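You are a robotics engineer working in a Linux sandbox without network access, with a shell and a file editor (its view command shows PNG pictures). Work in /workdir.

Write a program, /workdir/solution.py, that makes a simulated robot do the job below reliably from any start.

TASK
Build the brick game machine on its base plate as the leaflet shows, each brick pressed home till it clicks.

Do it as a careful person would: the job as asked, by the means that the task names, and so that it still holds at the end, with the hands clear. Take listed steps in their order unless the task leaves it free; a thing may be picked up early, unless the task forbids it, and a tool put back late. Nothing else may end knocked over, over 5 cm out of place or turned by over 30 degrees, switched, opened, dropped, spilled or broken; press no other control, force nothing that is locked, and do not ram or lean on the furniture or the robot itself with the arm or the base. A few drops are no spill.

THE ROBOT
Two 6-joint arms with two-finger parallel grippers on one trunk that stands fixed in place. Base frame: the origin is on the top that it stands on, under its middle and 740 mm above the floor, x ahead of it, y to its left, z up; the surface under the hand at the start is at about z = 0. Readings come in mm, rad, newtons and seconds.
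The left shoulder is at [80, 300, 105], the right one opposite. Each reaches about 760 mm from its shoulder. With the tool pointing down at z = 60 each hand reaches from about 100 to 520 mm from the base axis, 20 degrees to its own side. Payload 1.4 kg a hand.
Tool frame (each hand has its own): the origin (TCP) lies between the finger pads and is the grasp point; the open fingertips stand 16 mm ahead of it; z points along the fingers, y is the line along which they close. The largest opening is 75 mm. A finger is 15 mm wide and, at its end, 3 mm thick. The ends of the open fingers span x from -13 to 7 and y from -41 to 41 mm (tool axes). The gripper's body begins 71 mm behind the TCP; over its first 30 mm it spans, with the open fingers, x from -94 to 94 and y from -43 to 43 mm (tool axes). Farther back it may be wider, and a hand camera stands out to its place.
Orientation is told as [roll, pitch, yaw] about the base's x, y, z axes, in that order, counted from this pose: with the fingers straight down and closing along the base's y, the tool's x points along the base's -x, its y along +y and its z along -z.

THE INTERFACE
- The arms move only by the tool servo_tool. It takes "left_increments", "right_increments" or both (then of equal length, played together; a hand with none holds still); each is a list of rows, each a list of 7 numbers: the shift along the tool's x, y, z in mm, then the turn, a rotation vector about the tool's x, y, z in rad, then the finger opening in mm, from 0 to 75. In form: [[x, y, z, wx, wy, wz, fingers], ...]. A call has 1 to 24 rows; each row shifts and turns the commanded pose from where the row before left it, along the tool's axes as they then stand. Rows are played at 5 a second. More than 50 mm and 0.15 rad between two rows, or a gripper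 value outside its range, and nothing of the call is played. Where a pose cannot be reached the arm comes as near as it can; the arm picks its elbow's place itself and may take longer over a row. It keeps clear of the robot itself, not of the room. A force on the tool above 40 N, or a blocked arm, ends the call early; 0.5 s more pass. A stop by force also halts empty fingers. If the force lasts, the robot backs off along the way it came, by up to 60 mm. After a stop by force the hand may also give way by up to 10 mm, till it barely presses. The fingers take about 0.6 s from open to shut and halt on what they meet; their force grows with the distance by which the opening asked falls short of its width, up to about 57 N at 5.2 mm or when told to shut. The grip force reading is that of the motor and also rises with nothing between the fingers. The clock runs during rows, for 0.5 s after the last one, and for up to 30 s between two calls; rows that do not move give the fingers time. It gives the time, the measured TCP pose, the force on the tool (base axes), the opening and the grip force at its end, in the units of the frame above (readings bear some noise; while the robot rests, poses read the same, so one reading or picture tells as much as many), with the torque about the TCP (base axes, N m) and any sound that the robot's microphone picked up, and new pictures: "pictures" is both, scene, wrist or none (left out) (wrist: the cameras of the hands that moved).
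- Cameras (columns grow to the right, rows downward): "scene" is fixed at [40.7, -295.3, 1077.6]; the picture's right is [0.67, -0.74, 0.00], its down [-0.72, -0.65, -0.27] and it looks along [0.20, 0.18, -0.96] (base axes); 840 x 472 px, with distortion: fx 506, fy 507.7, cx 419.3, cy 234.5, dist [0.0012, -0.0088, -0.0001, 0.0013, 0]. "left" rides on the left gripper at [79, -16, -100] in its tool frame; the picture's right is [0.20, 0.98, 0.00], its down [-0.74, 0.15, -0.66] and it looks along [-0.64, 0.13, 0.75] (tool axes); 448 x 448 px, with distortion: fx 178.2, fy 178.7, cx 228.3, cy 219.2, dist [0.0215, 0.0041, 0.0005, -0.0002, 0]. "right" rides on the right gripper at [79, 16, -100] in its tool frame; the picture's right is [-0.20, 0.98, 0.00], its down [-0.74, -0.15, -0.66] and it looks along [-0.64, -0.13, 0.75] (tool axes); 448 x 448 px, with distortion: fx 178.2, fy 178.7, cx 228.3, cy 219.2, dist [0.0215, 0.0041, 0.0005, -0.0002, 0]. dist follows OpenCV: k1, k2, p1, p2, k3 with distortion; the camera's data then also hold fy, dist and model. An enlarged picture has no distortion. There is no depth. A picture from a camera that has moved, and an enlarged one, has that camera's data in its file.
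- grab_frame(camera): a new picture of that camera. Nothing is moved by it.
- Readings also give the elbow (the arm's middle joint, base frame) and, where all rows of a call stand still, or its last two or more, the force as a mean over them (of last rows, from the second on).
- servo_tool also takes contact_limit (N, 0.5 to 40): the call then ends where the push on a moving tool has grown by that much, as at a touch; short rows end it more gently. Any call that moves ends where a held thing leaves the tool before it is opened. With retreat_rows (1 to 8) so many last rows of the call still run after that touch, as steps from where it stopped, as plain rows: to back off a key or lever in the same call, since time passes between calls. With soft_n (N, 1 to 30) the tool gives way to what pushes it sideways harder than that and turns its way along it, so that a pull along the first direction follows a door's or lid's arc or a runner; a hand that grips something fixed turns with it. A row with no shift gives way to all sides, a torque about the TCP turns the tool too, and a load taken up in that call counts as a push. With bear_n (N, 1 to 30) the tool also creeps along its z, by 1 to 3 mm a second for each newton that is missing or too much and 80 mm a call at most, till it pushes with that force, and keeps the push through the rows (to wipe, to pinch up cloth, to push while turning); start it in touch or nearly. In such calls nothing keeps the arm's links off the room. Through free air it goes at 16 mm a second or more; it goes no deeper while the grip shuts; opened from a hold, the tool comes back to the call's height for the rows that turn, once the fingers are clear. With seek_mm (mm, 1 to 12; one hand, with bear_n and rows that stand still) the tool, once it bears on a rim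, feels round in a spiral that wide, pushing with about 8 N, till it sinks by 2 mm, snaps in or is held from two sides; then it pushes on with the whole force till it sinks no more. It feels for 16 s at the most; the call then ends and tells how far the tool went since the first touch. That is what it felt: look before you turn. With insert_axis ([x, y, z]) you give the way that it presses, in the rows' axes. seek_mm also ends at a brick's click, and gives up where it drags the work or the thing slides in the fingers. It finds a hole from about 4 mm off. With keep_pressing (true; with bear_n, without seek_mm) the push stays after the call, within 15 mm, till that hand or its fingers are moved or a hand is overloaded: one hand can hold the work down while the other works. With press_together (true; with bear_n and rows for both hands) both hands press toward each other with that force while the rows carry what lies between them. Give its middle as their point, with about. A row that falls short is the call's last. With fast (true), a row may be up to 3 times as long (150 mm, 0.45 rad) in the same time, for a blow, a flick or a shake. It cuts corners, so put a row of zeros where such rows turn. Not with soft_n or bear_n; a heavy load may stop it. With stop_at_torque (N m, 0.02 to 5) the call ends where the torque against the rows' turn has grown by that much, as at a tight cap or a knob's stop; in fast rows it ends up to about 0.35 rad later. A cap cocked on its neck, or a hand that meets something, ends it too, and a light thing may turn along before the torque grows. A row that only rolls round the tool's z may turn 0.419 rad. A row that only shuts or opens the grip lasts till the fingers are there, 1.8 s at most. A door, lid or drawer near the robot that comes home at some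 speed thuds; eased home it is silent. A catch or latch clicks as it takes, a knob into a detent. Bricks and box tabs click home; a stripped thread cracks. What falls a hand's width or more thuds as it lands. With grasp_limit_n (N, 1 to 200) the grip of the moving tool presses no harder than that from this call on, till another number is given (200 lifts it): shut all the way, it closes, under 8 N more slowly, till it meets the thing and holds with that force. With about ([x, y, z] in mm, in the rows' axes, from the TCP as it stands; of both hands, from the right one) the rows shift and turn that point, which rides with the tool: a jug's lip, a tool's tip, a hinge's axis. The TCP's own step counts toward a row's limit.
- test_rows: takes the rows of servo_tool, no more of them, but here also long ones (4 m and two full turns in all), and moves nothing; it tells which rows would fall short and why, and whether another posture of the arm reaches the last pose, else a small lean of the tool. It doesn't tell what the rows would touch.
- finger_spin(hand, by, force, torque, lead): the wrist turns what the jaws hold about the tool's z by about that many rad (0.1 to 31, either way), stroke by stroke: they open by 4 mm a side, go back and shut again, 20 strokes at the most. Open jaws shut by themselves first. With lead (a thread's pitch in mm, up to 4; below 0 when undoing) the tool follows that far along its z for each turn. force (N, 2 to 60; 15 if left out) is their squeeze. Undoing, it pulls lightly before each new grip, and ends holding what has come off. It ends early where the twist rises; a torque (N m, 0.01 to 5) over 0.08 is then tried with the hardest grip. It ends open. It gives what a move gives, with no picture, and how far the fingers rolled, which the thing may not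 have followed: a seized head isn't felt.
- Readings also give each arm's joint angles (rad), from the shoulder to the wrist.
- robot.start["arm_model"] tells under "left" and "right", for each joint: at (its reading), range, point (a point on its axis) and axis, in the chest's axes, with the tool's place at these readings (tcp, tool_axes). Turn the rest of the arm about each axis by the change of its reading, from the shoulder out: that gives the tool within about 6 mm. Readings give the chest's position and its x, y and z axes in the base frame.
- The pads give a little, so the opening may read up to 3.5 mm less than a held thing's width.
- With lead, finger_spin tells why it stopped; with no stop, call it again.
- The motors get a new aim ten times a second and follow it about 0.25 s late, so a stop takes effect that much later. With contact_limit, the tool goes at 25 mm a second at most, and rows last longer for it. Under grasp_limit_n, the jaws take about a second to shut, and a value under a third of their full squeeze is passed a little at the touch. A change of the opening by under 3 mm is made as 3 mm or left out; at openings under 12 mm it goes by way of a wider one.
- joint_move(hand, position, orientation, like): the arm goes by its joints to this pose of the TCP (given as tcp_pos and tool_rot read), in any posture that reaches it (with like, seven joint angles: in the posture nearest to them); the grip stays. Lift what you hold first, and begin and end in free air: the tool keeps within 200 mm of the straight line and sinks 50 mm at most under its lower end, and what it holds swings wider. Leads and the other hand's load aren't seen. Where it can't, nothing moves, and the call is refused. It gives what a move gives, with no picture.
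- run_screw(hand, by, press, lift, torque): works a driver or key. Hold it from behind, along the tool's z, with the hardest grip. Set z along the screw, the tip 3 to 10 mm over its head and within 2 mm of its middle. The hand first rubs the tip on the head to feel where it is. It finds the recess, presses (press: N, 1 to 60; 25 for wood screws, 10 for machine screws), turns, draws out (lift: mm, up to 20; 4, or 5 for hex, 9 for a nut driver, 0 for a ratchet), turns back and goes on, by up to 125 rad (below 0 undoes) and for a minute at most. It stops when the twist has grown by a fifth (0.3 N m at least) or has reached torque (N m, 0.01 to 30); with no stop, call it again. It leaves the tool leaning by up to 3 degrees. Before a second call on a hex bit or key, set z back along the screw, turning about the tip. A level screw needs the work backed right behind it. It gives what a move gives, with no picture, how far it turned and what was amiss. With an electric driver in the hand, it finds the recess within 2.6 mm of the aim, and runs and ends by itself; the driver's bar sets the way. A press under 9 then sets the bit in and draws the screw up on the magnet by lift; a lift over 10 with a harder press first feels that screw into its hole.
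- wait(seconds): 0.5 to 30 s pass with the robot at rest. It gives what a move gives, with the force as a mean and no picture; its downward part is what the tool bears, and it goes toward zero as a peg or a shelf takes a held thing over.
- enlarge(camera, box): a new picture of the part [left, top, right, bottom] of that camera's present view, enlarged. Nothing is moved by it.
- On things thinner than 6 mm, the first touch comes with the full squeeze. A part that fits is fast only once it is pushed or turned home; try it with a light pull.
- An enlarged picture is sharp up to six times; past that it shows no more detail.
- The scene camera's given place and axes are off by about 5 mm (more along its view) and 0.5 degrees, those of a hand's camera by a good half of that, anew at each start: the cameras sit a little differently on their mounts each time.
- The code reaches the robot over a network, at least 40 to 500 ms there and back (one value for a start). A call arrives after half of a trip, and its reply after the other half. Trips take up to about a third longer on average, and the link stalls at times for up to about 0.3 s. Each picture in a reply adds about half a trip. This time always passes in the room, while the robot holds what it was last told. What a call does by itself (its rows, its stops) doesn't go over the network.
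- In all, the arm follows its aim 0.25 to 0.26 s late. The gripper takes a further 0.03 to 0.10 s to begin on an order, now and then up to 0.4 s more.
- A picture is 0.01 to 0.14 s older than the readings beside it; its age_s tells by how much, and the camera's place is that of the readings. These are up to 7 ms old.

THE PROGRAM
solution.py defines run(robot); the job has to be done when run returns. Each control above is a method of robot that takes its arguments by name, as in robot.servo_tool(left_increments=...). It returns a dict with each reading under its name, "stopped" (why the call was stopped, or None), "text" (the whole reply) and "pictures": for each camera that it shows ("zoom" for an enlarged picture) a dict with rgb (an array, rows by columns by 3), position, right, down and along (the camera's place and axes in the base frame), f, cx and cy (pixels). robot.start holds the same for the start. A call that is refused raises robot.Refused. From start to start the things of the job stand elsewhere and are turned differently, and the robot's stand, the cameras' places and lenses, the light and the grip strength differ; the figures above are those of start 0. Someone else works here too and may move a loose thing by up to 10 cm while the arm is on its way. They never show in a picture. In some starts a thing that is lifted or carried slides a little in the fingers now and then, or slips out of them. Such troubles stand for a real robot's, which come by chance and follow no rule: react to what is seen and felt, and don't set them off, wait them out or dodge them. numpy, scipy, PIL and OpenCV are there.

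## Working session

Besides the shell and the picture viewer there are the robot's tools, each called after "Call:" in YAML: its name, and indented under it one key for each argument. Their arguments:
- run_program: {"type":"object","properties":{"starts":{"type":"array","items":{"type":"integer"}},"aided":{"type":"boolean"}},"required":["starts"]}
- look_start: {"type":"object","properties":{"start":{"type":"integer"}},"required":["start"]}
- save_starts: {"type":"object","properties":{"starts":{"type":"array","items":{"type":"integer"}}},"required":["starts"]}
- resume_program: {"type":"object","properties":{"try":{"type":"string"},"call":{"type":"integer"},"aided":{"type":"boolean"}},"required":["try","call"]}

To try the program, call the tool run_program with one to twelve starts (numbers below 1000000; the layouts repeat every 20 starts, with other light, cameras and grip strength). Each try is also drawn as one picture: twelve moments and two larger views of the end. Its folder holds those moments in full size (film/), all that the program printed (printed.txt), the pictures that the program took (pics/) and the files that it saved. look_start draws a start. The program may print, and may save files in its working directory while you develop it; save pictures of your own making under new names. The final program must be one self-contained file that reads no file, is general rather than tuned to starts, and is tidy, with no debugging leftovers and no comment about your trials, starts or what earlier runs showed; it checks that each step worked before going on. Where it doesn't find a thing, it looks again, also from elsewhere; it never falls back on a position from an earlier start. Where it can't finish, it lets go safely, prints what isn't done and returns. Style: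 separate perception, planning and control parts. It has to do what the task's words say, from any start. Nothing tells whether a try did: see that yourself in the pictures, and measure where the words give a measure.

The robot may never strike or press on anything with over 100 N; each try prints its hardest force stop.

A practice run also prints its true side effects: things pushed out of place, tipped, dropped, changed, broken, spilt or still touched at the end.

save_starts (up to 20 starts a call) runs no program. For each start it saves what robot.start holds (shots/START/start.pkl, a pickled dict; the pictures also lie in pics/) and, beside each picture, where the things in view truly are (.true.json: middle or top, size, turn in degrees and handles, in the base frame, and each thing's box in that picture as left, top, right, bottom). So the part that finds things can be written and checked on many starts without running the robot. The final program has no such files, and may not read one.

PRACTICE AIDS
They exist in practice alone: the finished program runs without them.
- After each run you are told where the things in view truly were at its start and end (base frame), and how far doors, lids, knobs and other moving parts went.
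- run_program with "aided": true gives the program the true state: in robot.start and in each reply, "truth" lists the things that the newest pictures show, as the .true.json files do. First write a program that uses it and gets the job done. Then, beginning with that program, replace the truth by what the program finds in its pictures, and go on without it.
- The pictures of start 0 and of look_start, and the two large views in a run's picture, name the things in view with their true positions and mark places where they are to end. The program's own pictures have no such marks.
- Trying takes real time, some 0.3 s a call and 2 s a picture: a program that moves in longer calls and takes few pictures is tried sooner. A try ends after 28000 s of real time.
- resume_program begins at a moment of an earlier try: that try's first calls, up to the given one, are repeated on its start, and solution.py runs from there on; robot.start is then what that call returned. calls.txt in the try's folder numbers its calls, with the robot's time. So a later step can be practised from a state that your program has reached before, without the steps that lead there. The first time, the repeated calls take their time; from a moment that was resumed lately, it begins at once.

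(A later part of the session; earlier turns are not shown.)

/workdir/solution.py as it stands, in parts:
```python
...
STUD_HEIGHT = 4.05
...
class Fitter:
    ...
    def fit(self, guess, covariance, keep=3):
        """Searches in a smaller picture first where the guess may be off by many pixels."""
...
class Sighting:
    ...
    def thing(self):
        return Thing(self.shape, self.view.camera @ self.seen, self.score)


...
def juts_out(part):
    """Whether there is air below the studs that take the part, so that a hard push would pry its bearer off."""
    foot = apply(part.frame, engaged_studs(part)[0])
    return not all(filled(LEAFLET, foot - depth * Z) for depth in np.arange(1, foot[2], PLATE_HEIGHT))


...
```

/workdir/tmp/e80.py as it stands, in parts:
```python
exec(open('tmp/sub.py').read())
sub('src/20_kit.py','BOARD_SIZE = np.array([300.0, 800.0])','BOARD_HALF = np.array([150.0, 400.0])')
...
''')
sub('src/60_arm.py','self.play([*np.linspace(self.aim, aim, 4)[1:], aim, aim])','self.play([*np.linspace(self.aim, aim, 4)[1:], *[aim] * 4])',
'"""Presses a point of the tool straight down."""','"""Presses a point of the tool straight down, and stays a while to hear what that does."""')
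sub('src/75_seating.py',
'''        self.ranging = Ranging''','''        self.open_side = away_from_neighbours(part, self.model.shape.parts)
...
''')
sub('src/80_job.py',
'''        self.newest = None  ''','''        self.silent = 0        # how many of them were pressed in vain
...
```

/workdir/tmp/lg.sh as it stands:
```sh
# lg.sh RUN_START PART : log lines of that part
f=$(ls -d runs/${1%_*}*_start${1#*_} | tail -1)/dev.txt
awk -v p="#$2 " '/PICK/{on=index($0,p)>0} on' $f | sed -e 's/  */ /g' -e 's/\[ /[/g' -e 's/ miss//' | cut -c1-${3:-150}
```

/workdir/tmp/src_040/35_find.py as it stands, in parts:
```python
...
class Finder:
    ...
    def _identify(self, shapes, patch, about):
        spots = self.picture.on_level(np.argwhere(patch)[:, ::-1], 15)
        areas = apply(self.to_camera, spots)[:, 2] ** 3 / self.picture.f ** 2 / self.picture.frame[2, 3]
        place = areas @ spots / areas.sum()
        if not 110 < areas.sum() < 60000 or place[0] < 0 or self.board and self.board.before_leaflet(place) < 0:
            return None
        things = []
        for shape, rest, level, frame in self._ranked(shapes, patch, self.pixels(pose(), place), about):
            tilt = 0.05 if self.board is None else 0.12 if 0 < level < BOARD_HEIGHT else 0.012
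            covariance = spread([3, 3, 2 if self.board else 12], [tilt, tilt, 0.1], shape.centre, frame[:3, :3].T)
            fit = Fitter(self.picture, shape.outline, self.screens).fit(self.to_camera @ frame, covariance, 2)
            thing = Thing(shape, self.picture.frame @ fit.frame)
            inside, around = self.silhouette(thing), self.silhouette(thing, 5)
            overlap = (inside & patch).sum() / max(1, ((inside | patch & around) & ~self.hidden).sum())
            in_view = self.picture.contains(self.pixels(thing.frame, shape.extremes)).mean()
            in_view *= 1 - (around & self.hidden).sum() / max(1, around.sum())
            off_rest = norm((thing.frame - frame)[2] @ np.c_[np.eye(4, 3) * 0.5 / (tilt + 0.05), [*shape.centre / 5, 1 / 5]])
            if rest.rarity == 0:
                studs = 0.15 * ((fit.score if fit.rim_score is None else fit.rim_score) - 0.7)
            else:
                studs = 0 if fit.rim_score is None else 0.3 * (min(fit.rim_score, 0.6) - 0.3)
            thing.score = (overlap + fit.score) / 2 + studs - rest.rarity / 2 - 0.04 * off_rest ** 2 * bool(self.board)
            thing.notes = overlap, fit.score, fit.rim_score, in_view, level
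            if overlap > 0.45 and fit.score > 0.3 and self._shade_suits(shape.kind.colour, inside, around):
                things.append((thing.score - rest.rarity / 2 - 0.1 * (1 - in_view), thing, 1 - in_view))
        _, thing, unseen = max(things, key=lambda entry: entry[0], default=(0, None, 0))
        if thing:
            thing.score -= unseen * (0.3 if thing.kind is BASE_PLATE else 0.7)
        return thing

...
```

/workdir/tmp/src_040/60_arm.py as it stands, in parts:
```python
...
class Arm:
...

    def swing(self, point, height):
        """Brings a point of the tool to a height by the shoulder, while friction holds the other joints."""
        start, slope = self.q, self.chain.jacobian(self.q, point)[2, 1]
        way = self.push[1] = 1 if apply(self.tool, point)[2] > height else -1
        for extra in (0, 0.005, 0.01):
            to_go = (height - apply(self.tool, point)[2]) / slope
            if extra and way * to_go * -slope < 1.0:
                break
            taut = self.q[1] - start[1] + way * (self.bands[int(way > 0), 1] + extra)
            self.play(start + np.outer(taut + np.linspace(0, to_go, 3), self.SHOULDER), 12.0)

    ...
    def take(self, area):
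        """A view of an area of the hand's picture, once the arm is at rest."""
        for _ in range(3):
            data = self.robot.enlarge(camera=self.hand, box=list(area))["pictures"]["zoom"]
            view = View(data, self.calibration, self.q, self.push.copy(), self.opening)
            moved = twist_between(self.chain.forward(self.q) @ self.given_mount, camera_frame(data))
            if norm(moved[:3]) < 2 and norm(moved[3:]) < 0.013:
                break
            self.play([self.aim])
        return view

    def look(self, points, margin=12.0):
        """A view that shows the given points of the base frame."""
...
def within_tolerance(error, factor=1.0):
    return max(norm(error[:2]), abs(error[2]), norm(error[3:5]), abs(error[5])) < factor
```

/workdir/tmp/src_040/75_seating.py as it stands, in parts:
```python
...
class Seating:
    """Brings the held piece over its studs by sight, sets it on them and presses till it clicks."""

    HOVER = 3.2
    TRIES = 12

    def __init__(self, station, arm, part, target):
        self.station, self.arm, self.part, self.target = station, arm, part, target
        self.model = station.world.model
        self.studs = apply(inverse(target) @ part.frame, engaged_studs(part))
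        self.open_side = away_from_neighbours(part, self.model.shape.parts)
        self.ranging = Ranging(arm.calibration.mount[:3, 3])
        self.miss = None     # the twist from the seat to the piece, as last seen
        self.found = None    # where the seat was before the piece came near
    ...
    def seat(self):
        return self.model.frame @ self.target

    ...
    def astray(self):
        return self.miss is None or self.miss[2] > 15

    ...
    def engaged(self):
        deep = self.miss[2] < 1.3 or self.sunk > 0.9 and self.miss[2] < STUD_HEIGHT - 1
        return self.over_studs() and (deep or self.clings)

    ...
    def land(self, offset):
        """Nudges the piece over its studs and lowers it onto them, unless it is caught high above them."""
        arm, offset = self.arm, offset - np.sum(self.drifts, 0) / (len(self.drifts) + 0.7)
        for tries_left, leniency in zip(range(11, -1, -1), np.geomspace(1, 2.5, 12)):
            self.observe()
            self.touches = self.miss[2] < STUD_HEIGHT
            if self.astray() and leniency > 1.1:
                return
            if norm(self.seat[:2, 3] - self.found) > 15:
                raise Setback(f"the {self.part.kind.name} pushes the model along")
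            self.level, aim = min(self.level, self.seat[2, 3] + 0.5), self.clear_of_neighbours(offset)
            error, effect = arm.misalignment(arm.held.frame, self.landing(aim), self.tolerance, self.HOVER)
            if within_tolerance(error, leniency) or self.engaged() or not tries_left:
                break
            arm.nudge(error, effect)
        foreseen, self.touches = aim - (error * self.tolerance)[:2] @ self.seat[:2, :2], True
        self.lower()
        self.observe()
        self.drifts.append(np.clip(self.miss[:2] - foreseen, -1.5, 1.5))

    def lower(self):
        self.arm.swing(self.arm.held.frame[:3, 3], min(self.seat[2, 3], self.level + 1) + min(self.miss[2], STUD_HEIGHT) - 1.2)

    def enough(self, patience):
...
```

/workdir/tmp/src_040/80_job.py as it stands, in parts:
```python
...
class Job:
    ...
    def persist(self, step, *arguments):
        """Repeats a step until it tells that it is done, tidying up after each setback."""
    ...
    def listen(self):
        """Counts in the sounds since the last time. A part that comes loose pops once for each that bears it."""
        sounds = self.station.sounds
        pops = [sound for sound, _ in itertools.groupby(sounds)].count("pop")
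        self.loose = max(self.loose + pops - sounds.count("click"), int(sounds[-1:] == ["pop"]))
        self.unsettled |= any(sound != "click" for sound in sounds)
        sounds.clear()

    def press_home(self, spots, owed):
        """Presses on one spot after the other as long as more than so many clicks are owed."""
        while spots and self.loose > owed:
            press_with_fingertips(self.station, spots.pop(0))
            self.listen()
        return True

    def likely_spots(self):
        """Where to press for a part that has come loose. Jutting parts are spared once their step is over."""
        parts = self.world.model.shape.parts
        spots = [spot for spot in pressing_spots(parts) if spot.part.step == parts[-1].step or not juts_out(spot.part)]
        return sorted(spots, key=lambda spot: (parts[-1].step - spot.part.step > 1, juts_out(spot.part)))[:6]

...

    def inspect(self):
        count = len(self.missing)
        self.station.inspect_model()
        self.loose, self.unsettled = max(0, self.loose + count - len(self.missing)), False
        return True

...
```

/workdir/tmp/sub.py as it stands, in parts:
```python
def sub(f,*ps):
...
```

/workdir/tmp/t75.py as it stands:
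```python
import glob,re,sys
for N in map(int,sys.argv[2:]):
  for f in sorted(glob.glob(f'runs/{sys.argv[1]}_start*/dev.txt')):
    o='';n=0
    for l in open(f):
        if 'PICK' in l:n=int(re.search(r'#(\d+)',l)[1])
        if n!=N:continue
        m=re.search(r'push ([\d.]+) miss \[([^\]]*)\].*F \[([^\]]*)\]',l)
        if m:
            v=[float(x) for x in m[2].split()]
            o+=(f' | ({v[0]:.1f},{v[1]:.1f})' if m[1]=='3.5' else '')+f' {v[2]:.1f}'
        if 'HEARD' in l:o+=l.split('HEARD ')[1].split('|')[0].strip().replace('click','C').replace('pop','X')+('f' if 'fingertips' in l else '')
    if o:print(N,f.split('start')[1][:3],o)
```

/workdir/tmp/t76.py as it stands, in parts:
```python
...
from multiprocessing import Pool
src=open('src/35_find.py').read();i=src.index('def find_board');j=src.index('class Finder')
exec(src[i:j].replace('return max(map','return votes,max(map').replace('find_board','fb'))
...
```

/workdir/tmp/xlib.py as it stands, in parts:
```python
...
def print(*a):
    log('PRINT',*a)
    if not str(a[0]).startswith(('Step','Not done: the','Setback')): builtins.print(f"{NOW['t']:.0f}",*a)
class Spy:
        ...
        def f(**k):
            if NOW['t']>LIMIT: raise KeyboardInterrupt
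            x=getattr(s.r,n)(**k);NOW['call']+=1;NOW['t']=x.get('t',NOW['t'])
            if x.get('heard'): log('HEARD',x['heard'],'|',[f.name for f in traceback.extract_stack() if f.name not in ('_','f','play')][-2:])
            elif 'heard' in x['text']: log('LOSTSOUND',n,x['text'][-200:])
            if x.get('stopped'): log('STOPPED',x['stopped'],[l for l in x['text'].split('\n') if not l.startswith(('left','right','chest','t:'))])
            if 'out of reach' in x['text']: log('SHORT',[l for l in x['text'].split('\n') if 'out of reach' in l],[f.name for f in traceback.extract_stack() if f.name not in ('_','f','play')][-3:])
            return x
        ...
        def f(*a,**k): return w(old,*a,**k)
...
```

View /workdir/runs/040_start414/film.png

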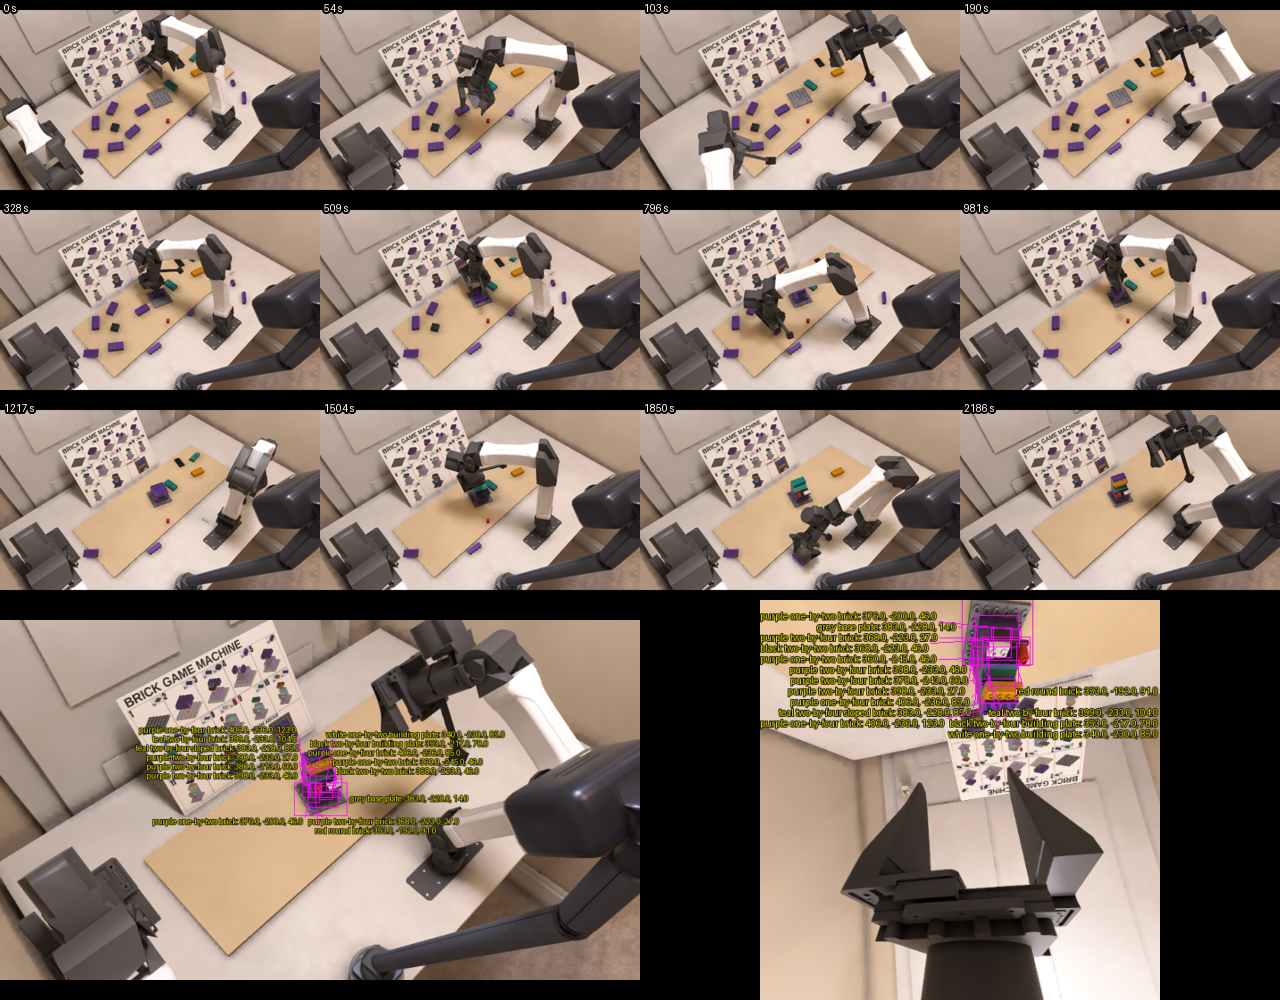

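```bash
cd /workdir; for r in 040_406 040_414 037_303; do sh tmp/lg.sh $r 12 150 | grep -E "held|appro|land|HEARD|push" | tail -15 | cut -c1-140; echo; done; sh tmp/lg.sh 040_417 6 140 | sed -n 1,12p
```

```text
[1318 c946 v258] held 24.2 0.65 [0.03 0.55 -0.65 -1. 0.74 0.15]
[1322 c948 v259] appro 0 [-2.14 0.43 29.24 -0.56 0.05 0.16] 0.74 0.77 F [1.5 3.4 1.7] W [224.7 -180. 79.4] [0. -0.5] d0.0
[1328 c953 v260] land 0 [-0.14 0.2 6.92 0.34 -0.49 -0.61] 0.73 0.66 F [-0.7 -1.1 0.2] W [223.8 -178.9 79.1] [-0. -0.8] d-0.1
[1330 c955 v261] land 0 [1.06 -1.52 6.97 1.8 0.14 -0.91] 0.76 0.67 F [-0.9 -1.1 0.4] W [224. -179.4 78.9] [0.1 -0.8] d0.0
[1331 c957 v262] land 0 [0.13 0.45 7.19 1.78 0.89 -0.49] 0.74 0.66 F [0. -0.3 0. ] W [224.3 -179.4 78.9] [0.1 -0.8] d0.0
[1336 c960 v262] HEARD pop | ['lower', 'swing']
[1336 c961 v263] land 0 [0.3 0.96 3.46 -1.14 0.13 -0.53] 0.73 0.58 F [-2.2 -4.1 3.2] W [222.4 -179.3 78.7] [0.2 0.3] d-0.1
[1338 c963 v264] push 3.5 [-0.12 -0.43 1.59 -2.15 -0.23 -0.87] 0.76 0.57 F [-1.2 -0.4 3.3] W [223.5 -180. 78.9] [0.1 -0. ] d-0.1
[1341 c965 v265] push 5.0 [0.06 -0.47 0.33 -1.95 -0.92 -1.37] 0.67 0.57 F [-1.8 -2.3 6. ] W [223.3 -179.4 78.8] [0.2 -0.1] d0.2
[1344 c967 v266] push 7.0 [0.05 -0.49 0.29 -1.91 -1.01 -1.37] 0.67 0.58 F [-2.6 -2.2 8.4] W [223.5 -179.7 78.5] [0.2 -0.2] d0.2
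[1346 c969 v267] push 9.0 [-0.08 -0.38 0.14 -1.59 -1.2 -1.34] 0.67 0.57 F [-3.4 -1.7 9.6] W [223.4 -180.2 78.4] [0.1 -0.1] d0.2
[1349 c971 v268] push 11.0 [-0.02 -0.23 -0.21 0.01 -1.43 -1.49] 0.65 0.59 F [-3. -1.8 11.6] W [223. -179.7 78.4] [0.1 -0.1] d0.4
[1351 c972 v268] HEARD click | ['push', 'press']
[1351 c973 v269] push 13.0 [0.04 -0.19 -0.6 6.54 -1.84 -1.64] 0.63 0.56 F [-1.9 -1.5 12.7] W [222.7 -179.8 77.8] [0.2 0.2] d0.6
[1380 c993 v270] HEARD click | ['press_with_fingertips', 'press']

[1498 c962 v252] held 30.4 0.63 [-1.21 4. -0.41 -7.19 1.62 16.59]
[1549 c994 v258] held 24.2 0.67 [-0.02 -0.57 -0.07 0.06 1.77 -1.53]
[1552 c996 v259] appro 0 [1.68 -1.73 32.08 -0.52 0.14 -0.88] 0.70 0.75 F [6.9 2.5 2.5] W [335.7 -227.3 79.6] [-0.1 -0.5] d0.0
[1560 c1002 v260] land 0 [1.56 0.57 6.08 -0.61 -0.81 0.66] 0.68 0.65 F [-4.1 -0.4 -0.2] W [335.8 -229.7 79.5] [0.1 -0.7] d-0.0
[1562 c1004 v261] land 0 [0.39 -0.09 6.79 -0.99 -0.76 1.06] 0.67 0.64 F [0.6 0.4 -0.5] W [335.6 -228.9 79.1] [0. -0.9] d-0.1
[1566 c1007 v261] HEARD pop | ['lower', 'swing']
[1566 c1008 v262] land 0 [0.45 -0.98 3.7 1.21 -0.39 1.17] 0.70 0.55 F [-5.7 -0.5 3.2] W [334.1 -228.5 79.4] [-0.2 0.2] d-0.1
[1569 c1010 v263] push 3.5 [0.5 -1.05 3.59 1.32 -0.66 1.41] 0.68 0.55 F [-5.3 -0.1 3.4] W [334.1 -228.8 79.5] [-0.1 0.3] d-0.0
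[1572 c1012 v264] push 5.0 [0.53 -1.02 3.63 1.27 -0.74 1.46] 0.69 0.55 F [-4.3 -0.1 4.9] W [334. -228.9 79.1] [-0.1 0.3] d0.0
[1575 c1014 v265] push 7.0 [0.41 -1.08 3.41 1.78 -0.82 1.54] 0.68 0.55 F [-3.4 -0.9 7.2] W [333.9 -229. 79.2] [-0.1 0.5] d-0.1
[1578 c1016 v266] push 9.0 [0.13 0.31 0.12 -0.52 -0.47 -1.11] 0.64 0.53 F [-2.6 -0.3 7.5] W [334.9 -229.7 79.1] [0.1 0.1] d0.3
[1581 c1018 v267] push 11.0 [0.1 0.44 0. -2.5 -0.52 -1.18] 0.57 0.52 F [-4. -0.2 10.4] W [334.9 -229.4 78.5] [0.2 -0.1] d0.2
[1604 c1032 v268] HEARD click | ['press_with_fingertips', 'press']
[1632 c1051 v269] HEARD click | ['press_with_fingertips', 'press']

[1022 c764 v210] held 14.8 0.59 [-1.11 0.25 1.16 3.14 2.67 -0.07]
[1067 c798 v216] held 24.1 0.59 [0.07 0.51 -0.44 0.32 0.11 0.34]
[1071 c800 v217] appro 4.0 [-7.18 -4.27 26.97 -1. 1.11 2.21] 0.72 0.73 F [-4.3 -5.3 -3.5] W [310.6 -17.1 79.8] [-0.4 -0.5] d0.0
[1076 c805 v218] land 0 [-0.2 1.69 6.44 0.35 -0.27 -0.23] 0.78 0.65 F [-1.1 -2.5 0.9] W [309.1 -16.8 80.2] [-0.4 -0.7] d0.1
[1078 c807 v219] land 0 [-0.01 -0.42 5.31 -0.14 -0.23 -0.24] 0.71 0.67 F [0.4 1.8 0.8] W [309.4 -17.1 79.8] [-0.3 -0.6] d-0.0
[1080 c809 v220] land 0 [-0.2 0.1 8.33 0.31 0.31 -0.41] 0.75 0.66 F [1.3 1.3 1.5] W [308.2 -16.2 79.7] [-0.3 -0.8] d0.1
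[1084 c812 v220] HEARD pop | ['lower', 'swing']
[1084 c813 v221] land 0 [0.06 0.34 4.32 -0.54 -0.26 -0.5 ] 0.71 0.66 F [-4.1 -5.6 1.2] W [308. -16.3 79.5] [-0.3 -0.4] d-0.0
[1086 c815 v222] push 3.5 [0.09 0.32 4.33 -0.64 -0.41 -0.59] 0.72 0.66 F [-2.1 -3.5 2.9] W [307.8 -16.2 79.4] [-0.3 -0.5] d-0.0
[1088 c817 v223] push 5.0 [0.05 0.39 4.24 -0.79 -0.34 -0.54] 0.72 0.66 F [-4.4 -4.9 3.4] W [307.4 -16. 79.4] [-0.2 -0.4] d0.0
[1091 c819 v224] push 7.0 [-0.18 -0.73 0.37 -0.01 -0.8 0.58] 0.72 0.57 F [-1.4 -3.4 6.9] W [307.8 -16.2 79.4] [-0.3 -0.4] d0.3
[1093 c821 v225] push 9.0 [-0.17 -0.8 0.37 0.12 -0.62 0.61] 0.65 0.55 F [-2.7 -2.5 9.2] W [308.3 -16.6 78.9] [-0.2 -0.5] d0.1
[1124 c843 v226] HEARD click | ['press_with_fingertips', 'press']
[1174 c881 v228] HEARD click | ['press_with_fingertips', 'press']

[559 c407 v135] PICK #6 purple 1x2 brick [309. -585. 21.] y92 t0 s0.98 right own 196 cost 5.2 facing 3 pitch -0.15 studs True skew 0.00 None
[562 c409 v136] found ['purple 1x2 brick [310. -585. 20.] y92 t1 s0.95']
[568 c414 v137] HEARD pop | ['nudge', '<lambda>']
[578 c425 v140] grasp err [-0.49 0.24 -0.68 -0.11 -0.06 -0.5 ] pulses 6 s0.76
[582 c429 v141] held 24.2 0.77 [0.12 -0.36 -0.47 -0.11 -0.02 -0.24]
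[585 c431 v142] appro 0 [9.82 11.25 25.36 1.39 -1.4 0.39] 0.79 0.75 F [-5.2 -0.7 -2.6] W [349.1 -253.1 34.6] [-0.5 -0.4] d0.0
[592 c438 v143] land 0 [4.92 2.13 6.48 -0.15 -0.57 0.09] 0.74 0.70 F [-3.8 -0.2 -0.5] W [348.8 -255.2 35.1] [-0.4 -0.4] d0.2
[594 c440 v144] land 0 [-0.35 0.15 6.49 -0.55 0.53 0.21] 0.76 0.70 F [-1.1 1. -0.5] W [348.6 -254.5 34.7] [-0.4 -0.7] d-0.0
[595 c442 v145] land 0 [-0.21 -0.16 6.47 -0.59 0.33 0.51] 0.75 0.70 F [-0.5 -0.7 -0.7] W [348.7 -254.8 34.7] [-0.3 -0.5] d0.0
[597 c444 v146] land 0 [0.02 0.1 3.44 -0.21 -0.05 0.46] 0.76 0.69 F [-3.5 0.7 0.7] W [348.4 -255.2 34.5] [-0.3 -0.6] d0.1
[600 c446 v147] push 3.5 [0.03 0.08 3.01 -0.13 -0.14 0.47] 0.76 0.68 F [-3.2 -0.5 3.7] W [348.3 -255.1 34.2] [-0.3 -0.6] d0.1
[602 c448 v148] push 5.0 [0.12 -0.33 0.71 -0.78 -0.58 0.51] 0.77 0.67 F [-2.2 1.1 4.6] W [348.2 -255.1 34.1] [-0.3 -0.6] d0.7
```

```bash
cd /workdir; python3 tmp/t75.py 040 4 11 12 13 16
```

```text
4 400  | (-0.1,0.8) 3.8 3.7 3.9 3.7 | (0.0,-0.0) 2.9 0.4 0.4 0.4Cf
4 405  | (-0.9,-0.2) 3.9 3.4C 0.7 0.7
4 406  | (-0.5,0.1) 4.2 4.3 4.3 4.3 | (-0.5,0.1) 4.1 4.1 4.1 4.1 | (-0.5,0.0) 4.1 4.1 4.1 4.0 4.1 | (0.3,0.0) 3.0 2.6 0.2 0.2 0.2 0.3Cf
4 407  | (-0.1,-0.2) 3.9 3.4C 0.5 0.5
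4 409  | (-0.1,-0.2) 3.6 3.2 0.6 0.6Cf
4 410  | (-0.1,0.2) 3.4 2.9 0.2 0.2Cf
4 412  | (0.1,0.1) 3.2 2.9C 0.2 0.2
4 413  | (-0.1,0.2) 3.6 3.2C 0.3 0.3
4 414  | (-0.2,0.1) 3.5 3.2C 0.5 0.3
4 415  | (-0.0,0.2) 3.0X 2.6CCf
4 417  | (-0.5,-0.2) 4.0 3.9 4.0 4.0 | (0.1,0.1) 3.4 2.8C 0.3 0.3
4 418  | (-0.1,0.4) 3.6 3.0C 0.4 0.4
11 400  | (-0.2,0.6) 3.5 3.5 3.6 3.6 | (0.0,0.4) 3.0C 0.2 0.1
11 405  | (0.2,-0.7) 2.9 2.5 -0.1 -0.1Cf
11 406  | (-0.1,-0.3) 2.4C -0.7 -0.7
11 407  | (0.1,-0.3) 2.6 2.2C -0.6 -0.6
11 409  | (-0.0,-0.1) 2.9 2.5C -0.2 -0.2
11 410  | (-0.1,-0.4) 2.6 2.1C -0.5 -0.5
11 412  | (-0.0,-0.6) 2.7 -0.2 -0.2 -0.2Cf
11 413  | (-0.0,-0.0) 2.6C -0.4 -0.4
11 414  | (0.1,0.4) 2.7 2.2C -0.6 -0.6
11 415  | (-0.0,-0.4) 3.0 2.5C -0.2 -0.3
11 417  | (0.1,-0.2) 2.7 2.2 -0.3 -0.3Cf
11 418  | (0.1,0.3) 2.7 2.3C -0.6 -0.6
12 400  | (0.0,0.5) 3.0 2.9 0.6 0.5C
12 405  | (0.0,-0.2) 4.7 | (-0.0,0.2) 3.0 2.3 1.1C -0.1 -0.1
12 406 X | (-0.1,-0.4) 1.6 0.3 0.3 0.1 -0.2C -0.6Cf
12 407  | (-0.1,0.6) 3.1 3.1C 0.2 0.1
12 409  | (-0.1,-0.5) 3.1 2.9 0.4 0.3Cf
12 410  | (-0.0,-0.2) 1.3C 0.3 0.2
12 412  | (0.1,0.1) 4.6 | (0.0,-0.1) 2.8 2.7 0.1 0.1Cf
12 413  | (-0.1,0.6) 3.3C 0.5 0.5
12 414 X | (0.5,-1.1) 3.6 3.6 3.4 0.1 0.0CfCf
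12 415  | (0.0,0.0) 4.6 | (0.2,0.1) 3.5 2.8 2.6C -0.0 -0.1
12 417  | (-0.0,0.2) 2.9 2.9C 0.1 0.1
12 418  | (-0.2,-0.1) 4.6 3.2 2.7 0.3 0.3Cf
13 400  | (-0.0,-0.2) 2.0C -0.1 -0.1
13 405  | (0.1,-0.0) 4.0 | (-0.3,0.1) 3.0 3.0 1.6C 0.6 0.3
13 406  | (-0.1,0.3) 2.2 -0.1C -0.4 -0.5
13 407  | (0.3,0.4) 3.0 0.8C 0.2 0.3
13 409  | (-0.2,0.1) 5.3 | (-0.1,0.1) 2.9 1.1C 0.3 0.3
13 410  | (-0.0,-0.1) 0.0C -0.2 -0.1
13 412  | (-0.3,-0.1) 4.9 | (0.0,-0.2) 4.2 4.2 | (0.5,-0.5) 4.1 4.1 | (0.3,0.1) 4.0 4.0 4.0 | (-0.3,-0.4) 4.1 4.0 4.0 | (-0.2,0.8) 2.5 0.2 0.2 0.2Cf
13 413  | (0.0,-0.2) 5.3 | (-0.1,-0.1) 2.6C 0.3 0.3
13 414  | (0.2,0.1) 2.2C -0.7 -0.7
13 415  | (-0.1,0.1) 6.4 | (-0.5,-0.0) 3.2 1.5C 0.5 0.6
13 417  | (-0.1,0.1) 2.8C 0.1 -0.1
13 418  | (0.4,0.5) 3.5 2.9C 0.5 0.5
16 400  | (0.0,-0.3) 3.0C -0.0 -0.1
16 405  | (-0.1,-0.2) 3.2 2.9 2.6 0.1 0.1Cf
16 406  | (-0.1,-0.5) 2.9 2.5C -0.3 -0.3
16 407  | (-0.1,-0.1) 3.3 2.9 0.4 0.3Cf
16 409  | (-0.0,-0.2) 3.2 2.8C 0.1 0.1
16 410  | (0.0,-0.2) 2.8 2.6 0.0 0.1Cf
16 412  | (-0.1,-0.5) 2.8 2.6 2.2C -0.4 -0.4
16 413  | (0.0,-0.4) 2.8 2.7 0.1 0.1C
16 414  | (-0.1,-0.4) 2.9 2.5 -0.0 0.0Cf
16 415  | (-0.0,-0.2) 3.0 2.6 0.2 0.1Cf
16 417  | (-0.1,-0.6) 2.8 2.4C -0.2 -0.1
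16 418  | (-0.0,-0.4) 3.0 2.6C -0.2 -0.2
```

```bash
cd /workdir; sh tmp/lg.sh 040_417 5 140 | tail -10; sh tmp/lg.sh 040_417 6 140 | sed -n 13,60p | grep -E "HEARD|FINGER|SEAT"; echo; sh tmp/lg.sh 040_406 4 140 | grep -vE "push [^3]" | cut -c1-125| head -42
```

```text
[535 c387 v129] land 0 [0.28 -0.6 7.69 -1.22 0.86 1.01] 0.70 0.72 F [1.9 1.2 0.8] W [367.5 -210.2 34. ] [-0. -0.8] d-0.4
[539 c391 v130] land 0 [0.73 -0.14 4.86 -0.8 0.31 1.05] 0.70 0.72 F [-6.6 -2.1 4.1] W [367.7 -210.2 34. ] [0. -0.8] d-0.2
[542 c393 v131] push 3.5 [0.77 -0.12 4.9 -0.72 0.26 1.12] 0.73 0.73 F [-5.6 -1.3 4.3] W [367.6 -209.9 33.9] [-0.1 -0.8] d-0.1
[544 c395 v132] push 5.0 [0.72 -0.13 4.85 -0.65 0.35 1.06] 0.74 0.72 F [-4.9 0. 5.5] W [367.4 -209.7 33.9] [-0.1 -0.9] d-0.1
[547 c397 v133] push 7.0 [0.79 -0.16 4.83 -0.63 0.26 1.13] 0.71 0.71 F [-4.9 0.4 7.3] W [367.1 -209.7 33.7] [-0.1 -0.9] d0.1
[549 c399 v134] push 9.0 [0.63 0.5 0.57 0.02 -0.31 1.14] 0.74 0.71 F [-1.3 0.2 8. ] W [366.8 -209.1 33.6] [-0.1 -1. ] d0.4
[552 c401 v135] push 11.0 [0.65 0.51 0.53 0.06 -0.35 1.23] 0.76 0.71 F [-2.2 -0.6 12. ] W [366.7 -208.9 33.3] [-0.1 -1.1] d0.2
[553 c402 v135] HEARD click | ['let_go', 'relax']
[559 c407 v135] SEATED purple 1x2 brick
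[559 c407 v135] PRINT Step 4: the purple 1x2 brick is on
[604 c449 v148] HEARD click | ['push', 'press']
[615 c458 v150] SEATED purple 1x2 brick
[639 c475 v151] FINGERTIP purple 1x2 brick [24. -16. 49.] False
[665 c494 v152] FINGERTIP purple 1x2 brick [24. -24. 49.] False
[690 c513 v153] FINGERTIP purple 1x2 brick [24. -8. 49.] False
[705 c525 v154] HEARD click | ['press_with_fingertips', 'press']
[713 c531 v154] FINGERTIP purple 1x2 brick [-24. -16. 49.] True

[437 c265 v87] PICK #4 black 2x2 brick [289. -41. 21.] y51 t0 s0.85 right own 157 cost 1.6 facing 0 pitch -0.15 studs False s
[446 c269 v88] found ['black 2x2 brick [287. -41. 19.] y51 t1 s0.93']
[464 c288 v93] grasp err [0.07 -2.09 -0.79 0.29 0.35 0.34] pulses 10 s0.79
[469 c292 v94] held 30.7 0.69 [0.28 -0.04 -0.95 0.05 0.53 -0.24]
[472 c294 v95] appro 19.0 [-10.08 5.89 17.71 1.94 1.3 1. ] 0.67 0.83 F [3. 4.6 2.2] W [245.3 -162.8 34.3] [0.1 -0.4] d0.0
[480 c301 v96] land 0 [-3.54 0.03 6.28 -0.72 -0.83 -0.25] 0.71 0.79 F [-1.5 -3. 0.1] W [244.9 -161.8 34.1] [-0. -0.4] d-0.1
[481 c303 v97] land 0 [-1.27 0.6 6.56 0.62 -0.25 0.43] 0.67 0.77 F [-1.1 -0.7 -1.3] W [245. -161.6 33.7] [0. -0.3] d-0.6
[483 c305 v98] land 0 [0.19 0.45 6.71 0.33 -0.69 0.5 ] 0.65 0.78 F [0.9 -1.1 -0.8] W [244.3 -160.8 33.8] [-0. -0.3] d-0.4
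[487 c309 v99] land 0 [-0.49 0.05 4.18 -0.04 -0.02 0.41] 0.68 0.78 F [-4.3 -3.4 3.2] W [244.2 -160.9 33.6] [-0.1 -0.4] d-0.4
[490 c311 v100] push 3.5 [-0.52 0.05 4.21 -0.07 -0.1 0.43] 0.66 0.77 F [-2.2 -1.3 5. ] W [244.2 -161. 33.6] [-0.1 -0.5] d-0.3
[501 c319 v103] offset [0.3 0. ] after [-0.43 0.06]
[501 c320 v104] land 0 [0.38 0.57 7.28 0.45 -0.86 0.5 ] 0.65 0.78 F [3.1 2.4 -1.3] W [244.3 -161. 34.3] [-0. -0.4] d-0.2
[502 c322 v105] land 0 [-0.45 0.06 4.1 -0.06 -0.03 0.41] 0.65 0.78 F [-2.7 -2.6 2.6] W [244.1 -160.7 34. ] [-0.1 -0.4] d-0.5
[505 c324 v106] push 3.5 [-0.45 0.05 4.1 -0.1 -0.05 0.39] 0.67 0.78 F [-2.1 -2.5 4.4] W [244. -160.6 33.9] [-0.1 -0.4] d-0.5
[516 c332 v109] offset [0.45 0. ] after [-0.42 0.03]
[516 c333 v110] land 0 [0.85 0.89 9.39 0.7 -1.26 0.42] 0.65 0.78 F [3.1 1.1 0. ] W [244.3 -160.6 34.2] [-0.1 -0.3] d-0.3
[518 c335 v111] land 0 [-0.46 0.03 4.08 -0.16 -0.07 0.38] 0.67 0.78 F [-2.4 -2. 3.5] W [244.4 -160.7 33.9] [-0.1 -0.4] d-0.5
[520 c337 v112] push 3.5 [-0.46 0.03 4.06 -0.17 -0.05 0.36] 0.66 0.77 F [-1.9 -2.6 4.4] W [244.1 -160.7 33.7] [-0.1 -0.5] d-0
[533 c347 v116] offset [0.6 0. ] after [-0.43 0.05]
[533 c348 v117] land 0 [1.01 0.77 9.17 0.26 -1.59 0.17] 0.70 0.78 F [4. 1.9 0.5] W [244.3 -160.8 34.1] [-0. -0.3] d0.4
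[535 c350 v118] land 0 [0.27 0.9 7.96 0.31 -0.84 0.71] 0.67 0.79 F [-0.7 -0.7 0.2] W [245. -161. 34.2] [0. -0.1] d-0.2
[537 c352 v119] land 0 [-0.71 0.28 4.08 -0.21 0.12 0.63] 0.68 0.77 F [-2.6 -2.8 3.5] W [244.4 -161.1 33.8] [0. -0.4] d-0.6
[538 c353 v119] offset [0.6 0. ] after [-0.43 0.05]
[538 c354 v120] land 0 [0.6 0.93 8.72 0.32 -1.42 0.4 ] 0.70 0.78 F [2.7 2.6 0. ] W [244.8 -161.4 34.1] [0.1 -0.2] d0.4
[543 c358 v121] land 0 [-0.71 0.3 4.09 -0.25 0.17 0.61] 0.68 0.77 F [-3.6 -3.9 4. ] W [244.5 -161.5 33.5] [0.1 -0.4] d-0.5
[545 c359 v121] offset [0.6 0. ] after [-0.43 0.05]
[545 c360 v122] land 0 [0.71 0.99 9.1 0.24 -1.47 0.4 ] 0.70 0.78 F [3.7 2.9 1.3] W [244.9 -161.6 34.1] [0.1 -0.2] d0.3
[548 c363 v123] land 0 [-0.69 0.28 4.15 -0.2 0.18 0.63] 0.70 0.77 F [-1.9 -0.8 2.9] W [244.8 -161.2 33.6] [0.1 -0.3] d-0.7
[550 c364 v123] offset [0.6 0. ] after [-0.43 0.05]
[550 c365 v124] land 0 [0.79 1.02 9.27 0.21 -1.57 0.36] 0.69 0.77 F [3.2 3.2 1.2] W [244.8 -161.3 34.1] [0. -0.2] d0.3
[554 c369 v125] land 0 [-0.65 0.34 4.16 -0.26 0.23 0.64] 0.71 0.77 F [-4.7 -4.4 3.8] W [244.6 -161.4 33.4] [0. -0.3] d-0.6
[556 c370 v125] offset [0.6 0. ] after [-0.43 0.05]
[556 c371 v126] land 0 [0.77 1.04 9.16 0.29 -1.49 0.38] 0.71 0.78 F [3.5 3.4 1.9] W [245.1 -161.8 33.9] [0.1 -0.3] d0.4
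[557 c373 v127] land 0 [-0.43 0.89 7.26 0.33 -0.31 0.2 ] 0.66 0.78 F [0.7 0.8 1.2] W [246.3 -161.7 34.2] [-0. -0.] d-0.5
[559 c375 v128] land 0 [0.34 0.42 6.29 0.15 -0.79 0.19] 0.66 0.78 F [1. 0.9 0.2] W [245.1 -161.7 34.5] [-0.1 -0.3] d-0.2
[561 c377 v129] land 0 [0.32 0.06 3.56 -0.29 0.05 0.06] 0.69 0.78 F [-2.4 -1.3 1.2] W [244. -161.7 33.8] [-0.1 -0.4] d-0.5
[563 c379 v130] push 3.5 [0.28 0.02 3.04 -0.45 0.31 0.05] 0.67 0.78 F [-2. -1.2 4.1] W [243.5 -161.4 33.5] [-0.1 -0.4] d-0.3
[583 c394 v135] SEATED black 2x2 brick
[596 c403 v136] tip 4.0 F [-0.1 -1.6 2.9] [-1.4 -17.1 45.6]
[598 c404 v136] tip 9.0 F [-1.5 -1.5 9.9] [-1.4 -17.5 45. ]
[600 c405 v136] HEARD click | ['press_with_fingertips', 'press']
[600 c405 v136] tip 14.0 F [-0.6 -0.5 14.6] [-1.5 -18.2 44. ]
```

```bash
cd /workdir; grep -l "held thing left" runs/*/dev.txt runs/*/printed.txt | sed 's/runs.//' | tr '\n' ' '; echo; for f in $(grep -l "held thing left" runs/*/dev.txt); do echo $f; grep -B2 -A5 -m1 "STOPPED.*held thing left" $f | sed 's/  */ /g' | cut -c1-170; done | head -70; python3 -c "
import cv2,glob;f=sorted(glob.glob('runs/040_start414/film/*'));print(f[:2],cv2.imread(f[0]).shape)"
```

```text
027_start202/dev.txt 031_start223/dev.txt 031_start226/dev.txt 040_start400/dev.txt 027_start202/printed.txt 
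runs/027_start202/dev.txt
[416 c330 v116] found ['purple 1x2 brick [ 308. -429. 21.] y29 t1 s1.00']
[432 c348 v120] grasp err [ 0.51 -0.49 1. 0.43 0.57 -0.04] pulses 11 s0.86
[435 c350 v120] STOPPED stopped in row 1 (right hand): the held thing left the tool; the commanded pose is now the measured one ['stopped in row 1 (right hand): the held 
[435 c350 v120] PRINT Setback: the right arm was stopped: stopped in row 1 (right hand): the held thing left the tool; the commanded pose is now the measured one
[435 c350 v120] look_around
[441 c353 v121] found ['purple 1x4 brick [ 183. -380. 14.] y140 t1 s0.78', 'purple 1x2 brick [ 309. -428. 21.] y28 t0 s0.86', 'teal 2x4 brick [ 345. -361. 20.] y90 t1 s0.
[441 c353 v121] PICK #6 purple 1x2 brick [ 309. -428. 21.] y28 t0 s0.86 right cost 6.3 facing 3 pitch -0.30 studs True None
[448 c355 v122] found ['purple 1x2 brick [ 309. -428. 21.] y28 t1 s0.98']
runs/031_start223/dev.txt
[1156 c761 v241] grasp err [-0.15 -0.16 -1.1 -0.46 0.34 -0.48] pulses 0 s0.71
[1158 c762 v241] PRINT Setback: the fingers closed to 24 mm on the white 1x2 plate
[1160 c763 v241] STOPPED stopped in row 2 (left hand): the held thing left the tool; the commanded pose is now the measured one ['stopped in row 2 (left hand): the held t
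[1160 c763 v241] PRINT Setback: the left arm was stopped: stopped in row 2 (left hand): the held thing left the tool; the commanded pose is now the measured one
[1166 c767 v241] PICK #12 white 1x2 plate [227. 269. 13.] y159 t21 s0.81 left cost 13.1 facing 1 pitch -0.35 studs False skew 0.00 [150. 0. 0.]
[1179 c771 v242] found []
[1179 c771 v242] look_around
[1184 c773 v243] found ['purple 1x4 brick [189. 149. 13.] y72 t1 s0.80', 'black 2x2 brick [222. 153. 14.] y5 t90 s0.47', 'white 1x2 plate [224. 150. 13.] y155 t17 s0.69',
runs/031_start226/dev.txt
[1195 c885 v273] found ['white 1x2 plate [194. 220. 12.] y167 t0 s0.81']
[1202 c892 v275] grasp err [ 0.34 -1.39 0.43 -0.47 0.43 -0.26] pulses 1 s0.75
[1204 c894 v275] STOPPED stopped in row 1 (left hand): the held thing left the tool; the commanded pose is now the measured one ['stops so far: 1, the hardest at 59 N', '
[1204 c894 v275] PRINT Setback: the left arm was stopped: stopped in row 1 (left hand): the held thing left the tool; the commanded pose is now the measured one
[1210 c898 v275] look_around
[1216 c901 v276] found ['purple 1x4 brick [ 78. 150. 11.] y20 t0 s0.87', 'purple 2x4 plate [370. 118. 13.] y89 t1 s0.60', 'white 1x2 plate [194. 205. 13.] y162 t1 s0.86']
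[1216 c901 v276] PICK #12 white 1x2 plate [194. 205. 13.] y162 t1 s0.86 right cost 14.0 facing 3 pitch -0.52 studs False skew 0.00 [230. 40. 9.]
[1234 c906 v277] found ['white 1x2 plate [198. 203. 17.] y162 t1 s0.77']
runs/040_start400/dev.txt
[1465 c1013 v289] grasp err [ 0.49 0.58 -0. 0.21 0.23 0.96] pulses 1 s0.70
[1470 c1017 v290] held 14.4 0.74 [-0.11 0.02 0.5 -0.52 0.77 -0. ]
[1474 c1018 v290] STOPPED stopped in row 10 (right hand): the held thing left the tool; the commanded pose is now the measured one ['stopped in row 10 (right hand): the h
[1474 c1018 v290] PRINT Setback: the right arm was stopped: stopped in row 10 (right hand): the held thing left the tool; the commanded pose is now the measured one
[1474 c1018 v290] look_around
[1480 c1020 v291] found ['purple 2x4 plate [307. 4. 15.] y77 t1 s0.78']
[1488 c1023 v292] found []
[1493 c1025 v293] found ['purple 2x4 plate [310. 9. 14.] y77 t1 s0.56']
['runs/040_start414/film/00_0s.png', 'runs/040_start414/film/01_54s.png'] (400, 640, 3)
```

```bash
cd /workdir; diff -rq src tmp/src_040; sh tmp/lg.sh 040_400 13 190 | grep -vE "land|push|tip " | head -24; grep -h "hardest" runs/0[34]*/dev.txt | sed 's/.*hardest at \([0-9]*\) N.*/\1/' | sort -n | tr '\n' ' '; ls runs/040_start400/
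```

```text
[1451 c1003 v286] PICK #13 red round brick [201. 16. 8.] y-93 t89 s0.72 right own 30 cost 13.3 facing 12 pitch -1.22 studs False skew 0.00 [150. -0. 0.]
[1458 c1006 v287] found ['red round brick [205. 19. 9.] y-92 t90 s0.83']
[1465 c1013 v289] grasp err [0.49 0.58 -0. 0.21 0.23 0.96] pulses 1 s0.70
[1470 c1017 v290] held 14.4 0.74 [-0.11 0.02 0.5 -0.52 0.77 -0. ]
[1474 c1018 v290] STOPPED stopped in row 10 (right hand): the held thing left the tool; the commanded pose is now the measured one ['stopped in row 10 (right hand): the held thing left the t
[1474 c1018 v290] PRINT Setback: the right arm was stopped: stopped in row 10 (right hand): the held thing left the tool; the commanded pose is now the measured one
[1474 c1018 v290] look_around
[1480 c1020 v291] found ['purple 2x4 plate [307. 4. 15.] y77 t1 s0.78']
[1488 c1023 v292] found []
[1493 c1025 v293] found ['purple 2x4 plate [310. 9. 14.] y77 t1 s0.56']
[1501 c1029 v294] found ['purple 2x4 plate [304. 1. 16.] y77 t0 s0.85']
[1509 c1032 v295] found ['purple 2x4 plate [305. 1. 16.] y77 t0 s0.76', 'red round brick [27. -85. 7.] y77 t90 s0.55']
[1513 c1034 v296] found ['red round brick [32. -79. 8.] y69 t90 s0.90']
[1536 c1040 v296] allows True
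[1536 c1040 v296] PICK #13 red round brick [32. -79. 8.] y69 t90 s0.90 right own 7 cost 19.4 facing 12 pitch -1.05 studs False skew 0.00 [150. -0. 0.]
[1540 c1042 v297] found ['red round brick [33. -75. 11.] y69 t90 s0.76']
[1547 c1049 v299] grasp err [-0.46 -0.22 1.2 0.43 -0.96 -0.41] pulses 1 s0.73
[1552 c1053 v300] held 14.0 0.73 [-0.12 0.17 0.16 -1.07 -0.13 0. ]
[1570 c1065 v301] found ['red round brick [152. 1. 13.] y-5 t0 s0.74']
[1570 c1065 v301] PICK #13 red round brick [152. 1. 13.] y-5 t0 s0.74 right own 65 cost 1.5 facing 5 pitch -0.15 studs False skew 0.00 None
[1575 c1067 v302] found ['red round brick [150. 0. 14.] y10 t1 s0.81']
[1588 c1079 v305] grasp err [-0.95 0.01 -0.47 -0.14 0.05 -0.05] pulses 5 s0.55
[1592 c1083 v306] held 14.4 0.58 [0.55 -0.66 -0.64 0.39 -0.71 -0. ]
[1597 c1085 v307] appro 24.0 [-2.38 -1.88 28.97 -0.96 -0.1 0.54] 0.52 0.67 F [3.7 3.2 1.8] W [273.5 -210.1 80.3] [0.1 -0.2] d0.0
40 40 40 40 42 42 42 42 46 48 48 50 51 51 52 52 52 59 59 59 66 70 calls.txt
dev.txt
film
film.png
pics
printed.txt
rec.pkl
solution.py
```

```bash
cd /workdir; grep -n "notes" src/*.py tmp/xlib.py; cat > tmp/e81.py <<'EOF'
exec(open('tmp/sub.py').read())
sub('src/35_find.py','            thing.notes = overlap, fit.score, fit.rim_score, in_view, level\n','')
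sub('src/60_arm.py','def swing(self, point, height):','def swing(self, point, height, gently=False):',
'for extra in (0, 0.005, 0.01):','for extra in (0, 0.004) if gently else (0, 0.005, 0.01):')
sub('src/75_seating.py',
'''        for tries_left, leniency in zip(range(11, -1, -1), np.geomspace(1, 2.5, 12)):''','''        for nudges, leniency in enumerate(np.geomspace(1, 2.5, self.NUDGES + 1)):''',
'if self.astray() and leniency > 1.1:','if self.astray() and nudges > 1:',
'''            if within_tolerance(error, leniency) or self.engaged() or not tries_left:''','''            as_before = self.drifts and not nudges
            if within_tolerance(error, leniency) and not as_before or self.engaged() or nudges == self.NUDGES:''',
'    TRIES = 12\n','    NUDGES = 11\n    TRIES = 12\n',
'''        self.arm.swing(self.arm.held.frame[:3, 3], min(self.seat[2, 3], self.level + 1) + min(self.miss[2], STUD_HEIGHT) - 1.2)
''','''        touch = min(self.seat[2, 3], self.level + 1) + min(self.miss[2], STUD_HEIGHT)
        self.arm.swing(self.arm.held.frame[:3, 3], touch - 1.2, gently=juts_out(self.part))
''')
sub('src/80_job.py','juts_out(spot.part)))[:6]','juts_out(spot.part)))',
('        self.listen()\n        self.persist(self.press_home, self.likely_spots(), self.silent)','    def inspect(self)'),'''        for _ in range(3):
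            self.listen()
            self.persist(self.press_home, self.likely_spots(), self.silent)
            if self.loose > self.silent or self.unsettled:
                self.persist(self.inspect)
            self.silent = self.loose
            if not self.station.sounds:
                return

''')
EOF
python3 tmp/e81.py && sh mk.sh && python3 -c "import ast;ast.parse(open('solution.py').read())" && sed -n '/def land(self/,/def feel_distance/p' src/75_seating.py; rm -rf tmp/src_041; cp -r src tmp/src_041
```

```text
src/35_find.py:176:            thing.notes = overlap, fit.score, fit.rim_score, in_view, level
    def land(self, offset):
        """Nudges the piece over its studs and lowers it onto them, unless it is caught high above them."""
        arm, offset = self.arm, offset - np.sum(self.drifts, 0) / (len(self.drifts) + 0.7)
        for nudges, leniency in enumerate(np.geomspace(1, 2.5, self.NUDGES + 1)):
            self.observe()
            self.touches = self.miss[2] < STUD_HEIGHT
            if self.astray() and nudges > 1:
                return
            if norm(self.seat[:2, 3] - self.found) > 15:
                raise Setback(f"the {self.part.kind.name} pushes the model along")
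            self.level, aim = min(self.level, self.seat[2, 3] + 0.5), self.clear_of_neighbours(offset)
            error, effect = arm.misalignment(arm.held.frame, self.landing(aim), self.tolerance, self.HOVER)
            as_before = self.drifts and not nudges
            if within_tolerance(error, leniency) and not as_before or self.engaged() or nudges == self.NUDGES:
                break
            arm.nudge(error, effect)
        foreseen, self.touches = aim - (error * self.tolerance)[:2] @ self.seat[:2, :2], True
        self.lower()
        self.observe()
        self.drifts.append(np.clip(self.miss[:2] - foreseen, -1.5, 1.5))

    def lower(self):
        touch = min(self.seat[2, 3], self.level + 1) + min(self.miss[2], STUD_HEIGHT)
        self.arm.swing(self.arm.held.frame[:3, 3], touch - 1.2, gently=juts_out(self.part))

    def enough(self, patience):
        """The force at which to give up on a piece that does not sink. One below the studs' tops gets more of it."""
        height, jutting = self.miss[2], juts_out(self.part)
        if jutting and height > STUD_HEIGHT - 0.3:
            return 3 + 0.7 * patience
        patience += 4 * (0.8 < height < STUD_HEIGHT - 0.9)
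        return 2.5 + 2.4 * len(self.studs) + patience * (0.5 if jutting else 2)

    def push(self, patience):
        """Presses harder step by step, to one step past the click or until the piece sinks no more or not at all."""
        arm, heard, touch = self.arm, len(self.arm.sounds), None
        for force in rising_forces(self.part):
            before, clicked = self.miss[2], "click" in arm.sounds[heard:]
            arm.press(apply(arm.held.frame, self.studs.mean(0)), force)
            self.observe()
            touch = self.miss[2] if touch is None else touch
            self.sunk = touch - self.miss[2]
            stalled = before - self.miss[2] < 0.15 and (self.sunk < 0.4 or self.miss[2] < 0.8) and force >= self.enough(patience)
            if clicked or stalled or "pop" in arm.sounds[heard:] or not self.over_studs() or norm(arm.force) > 33:
                return

    def feel_distance(self):
```

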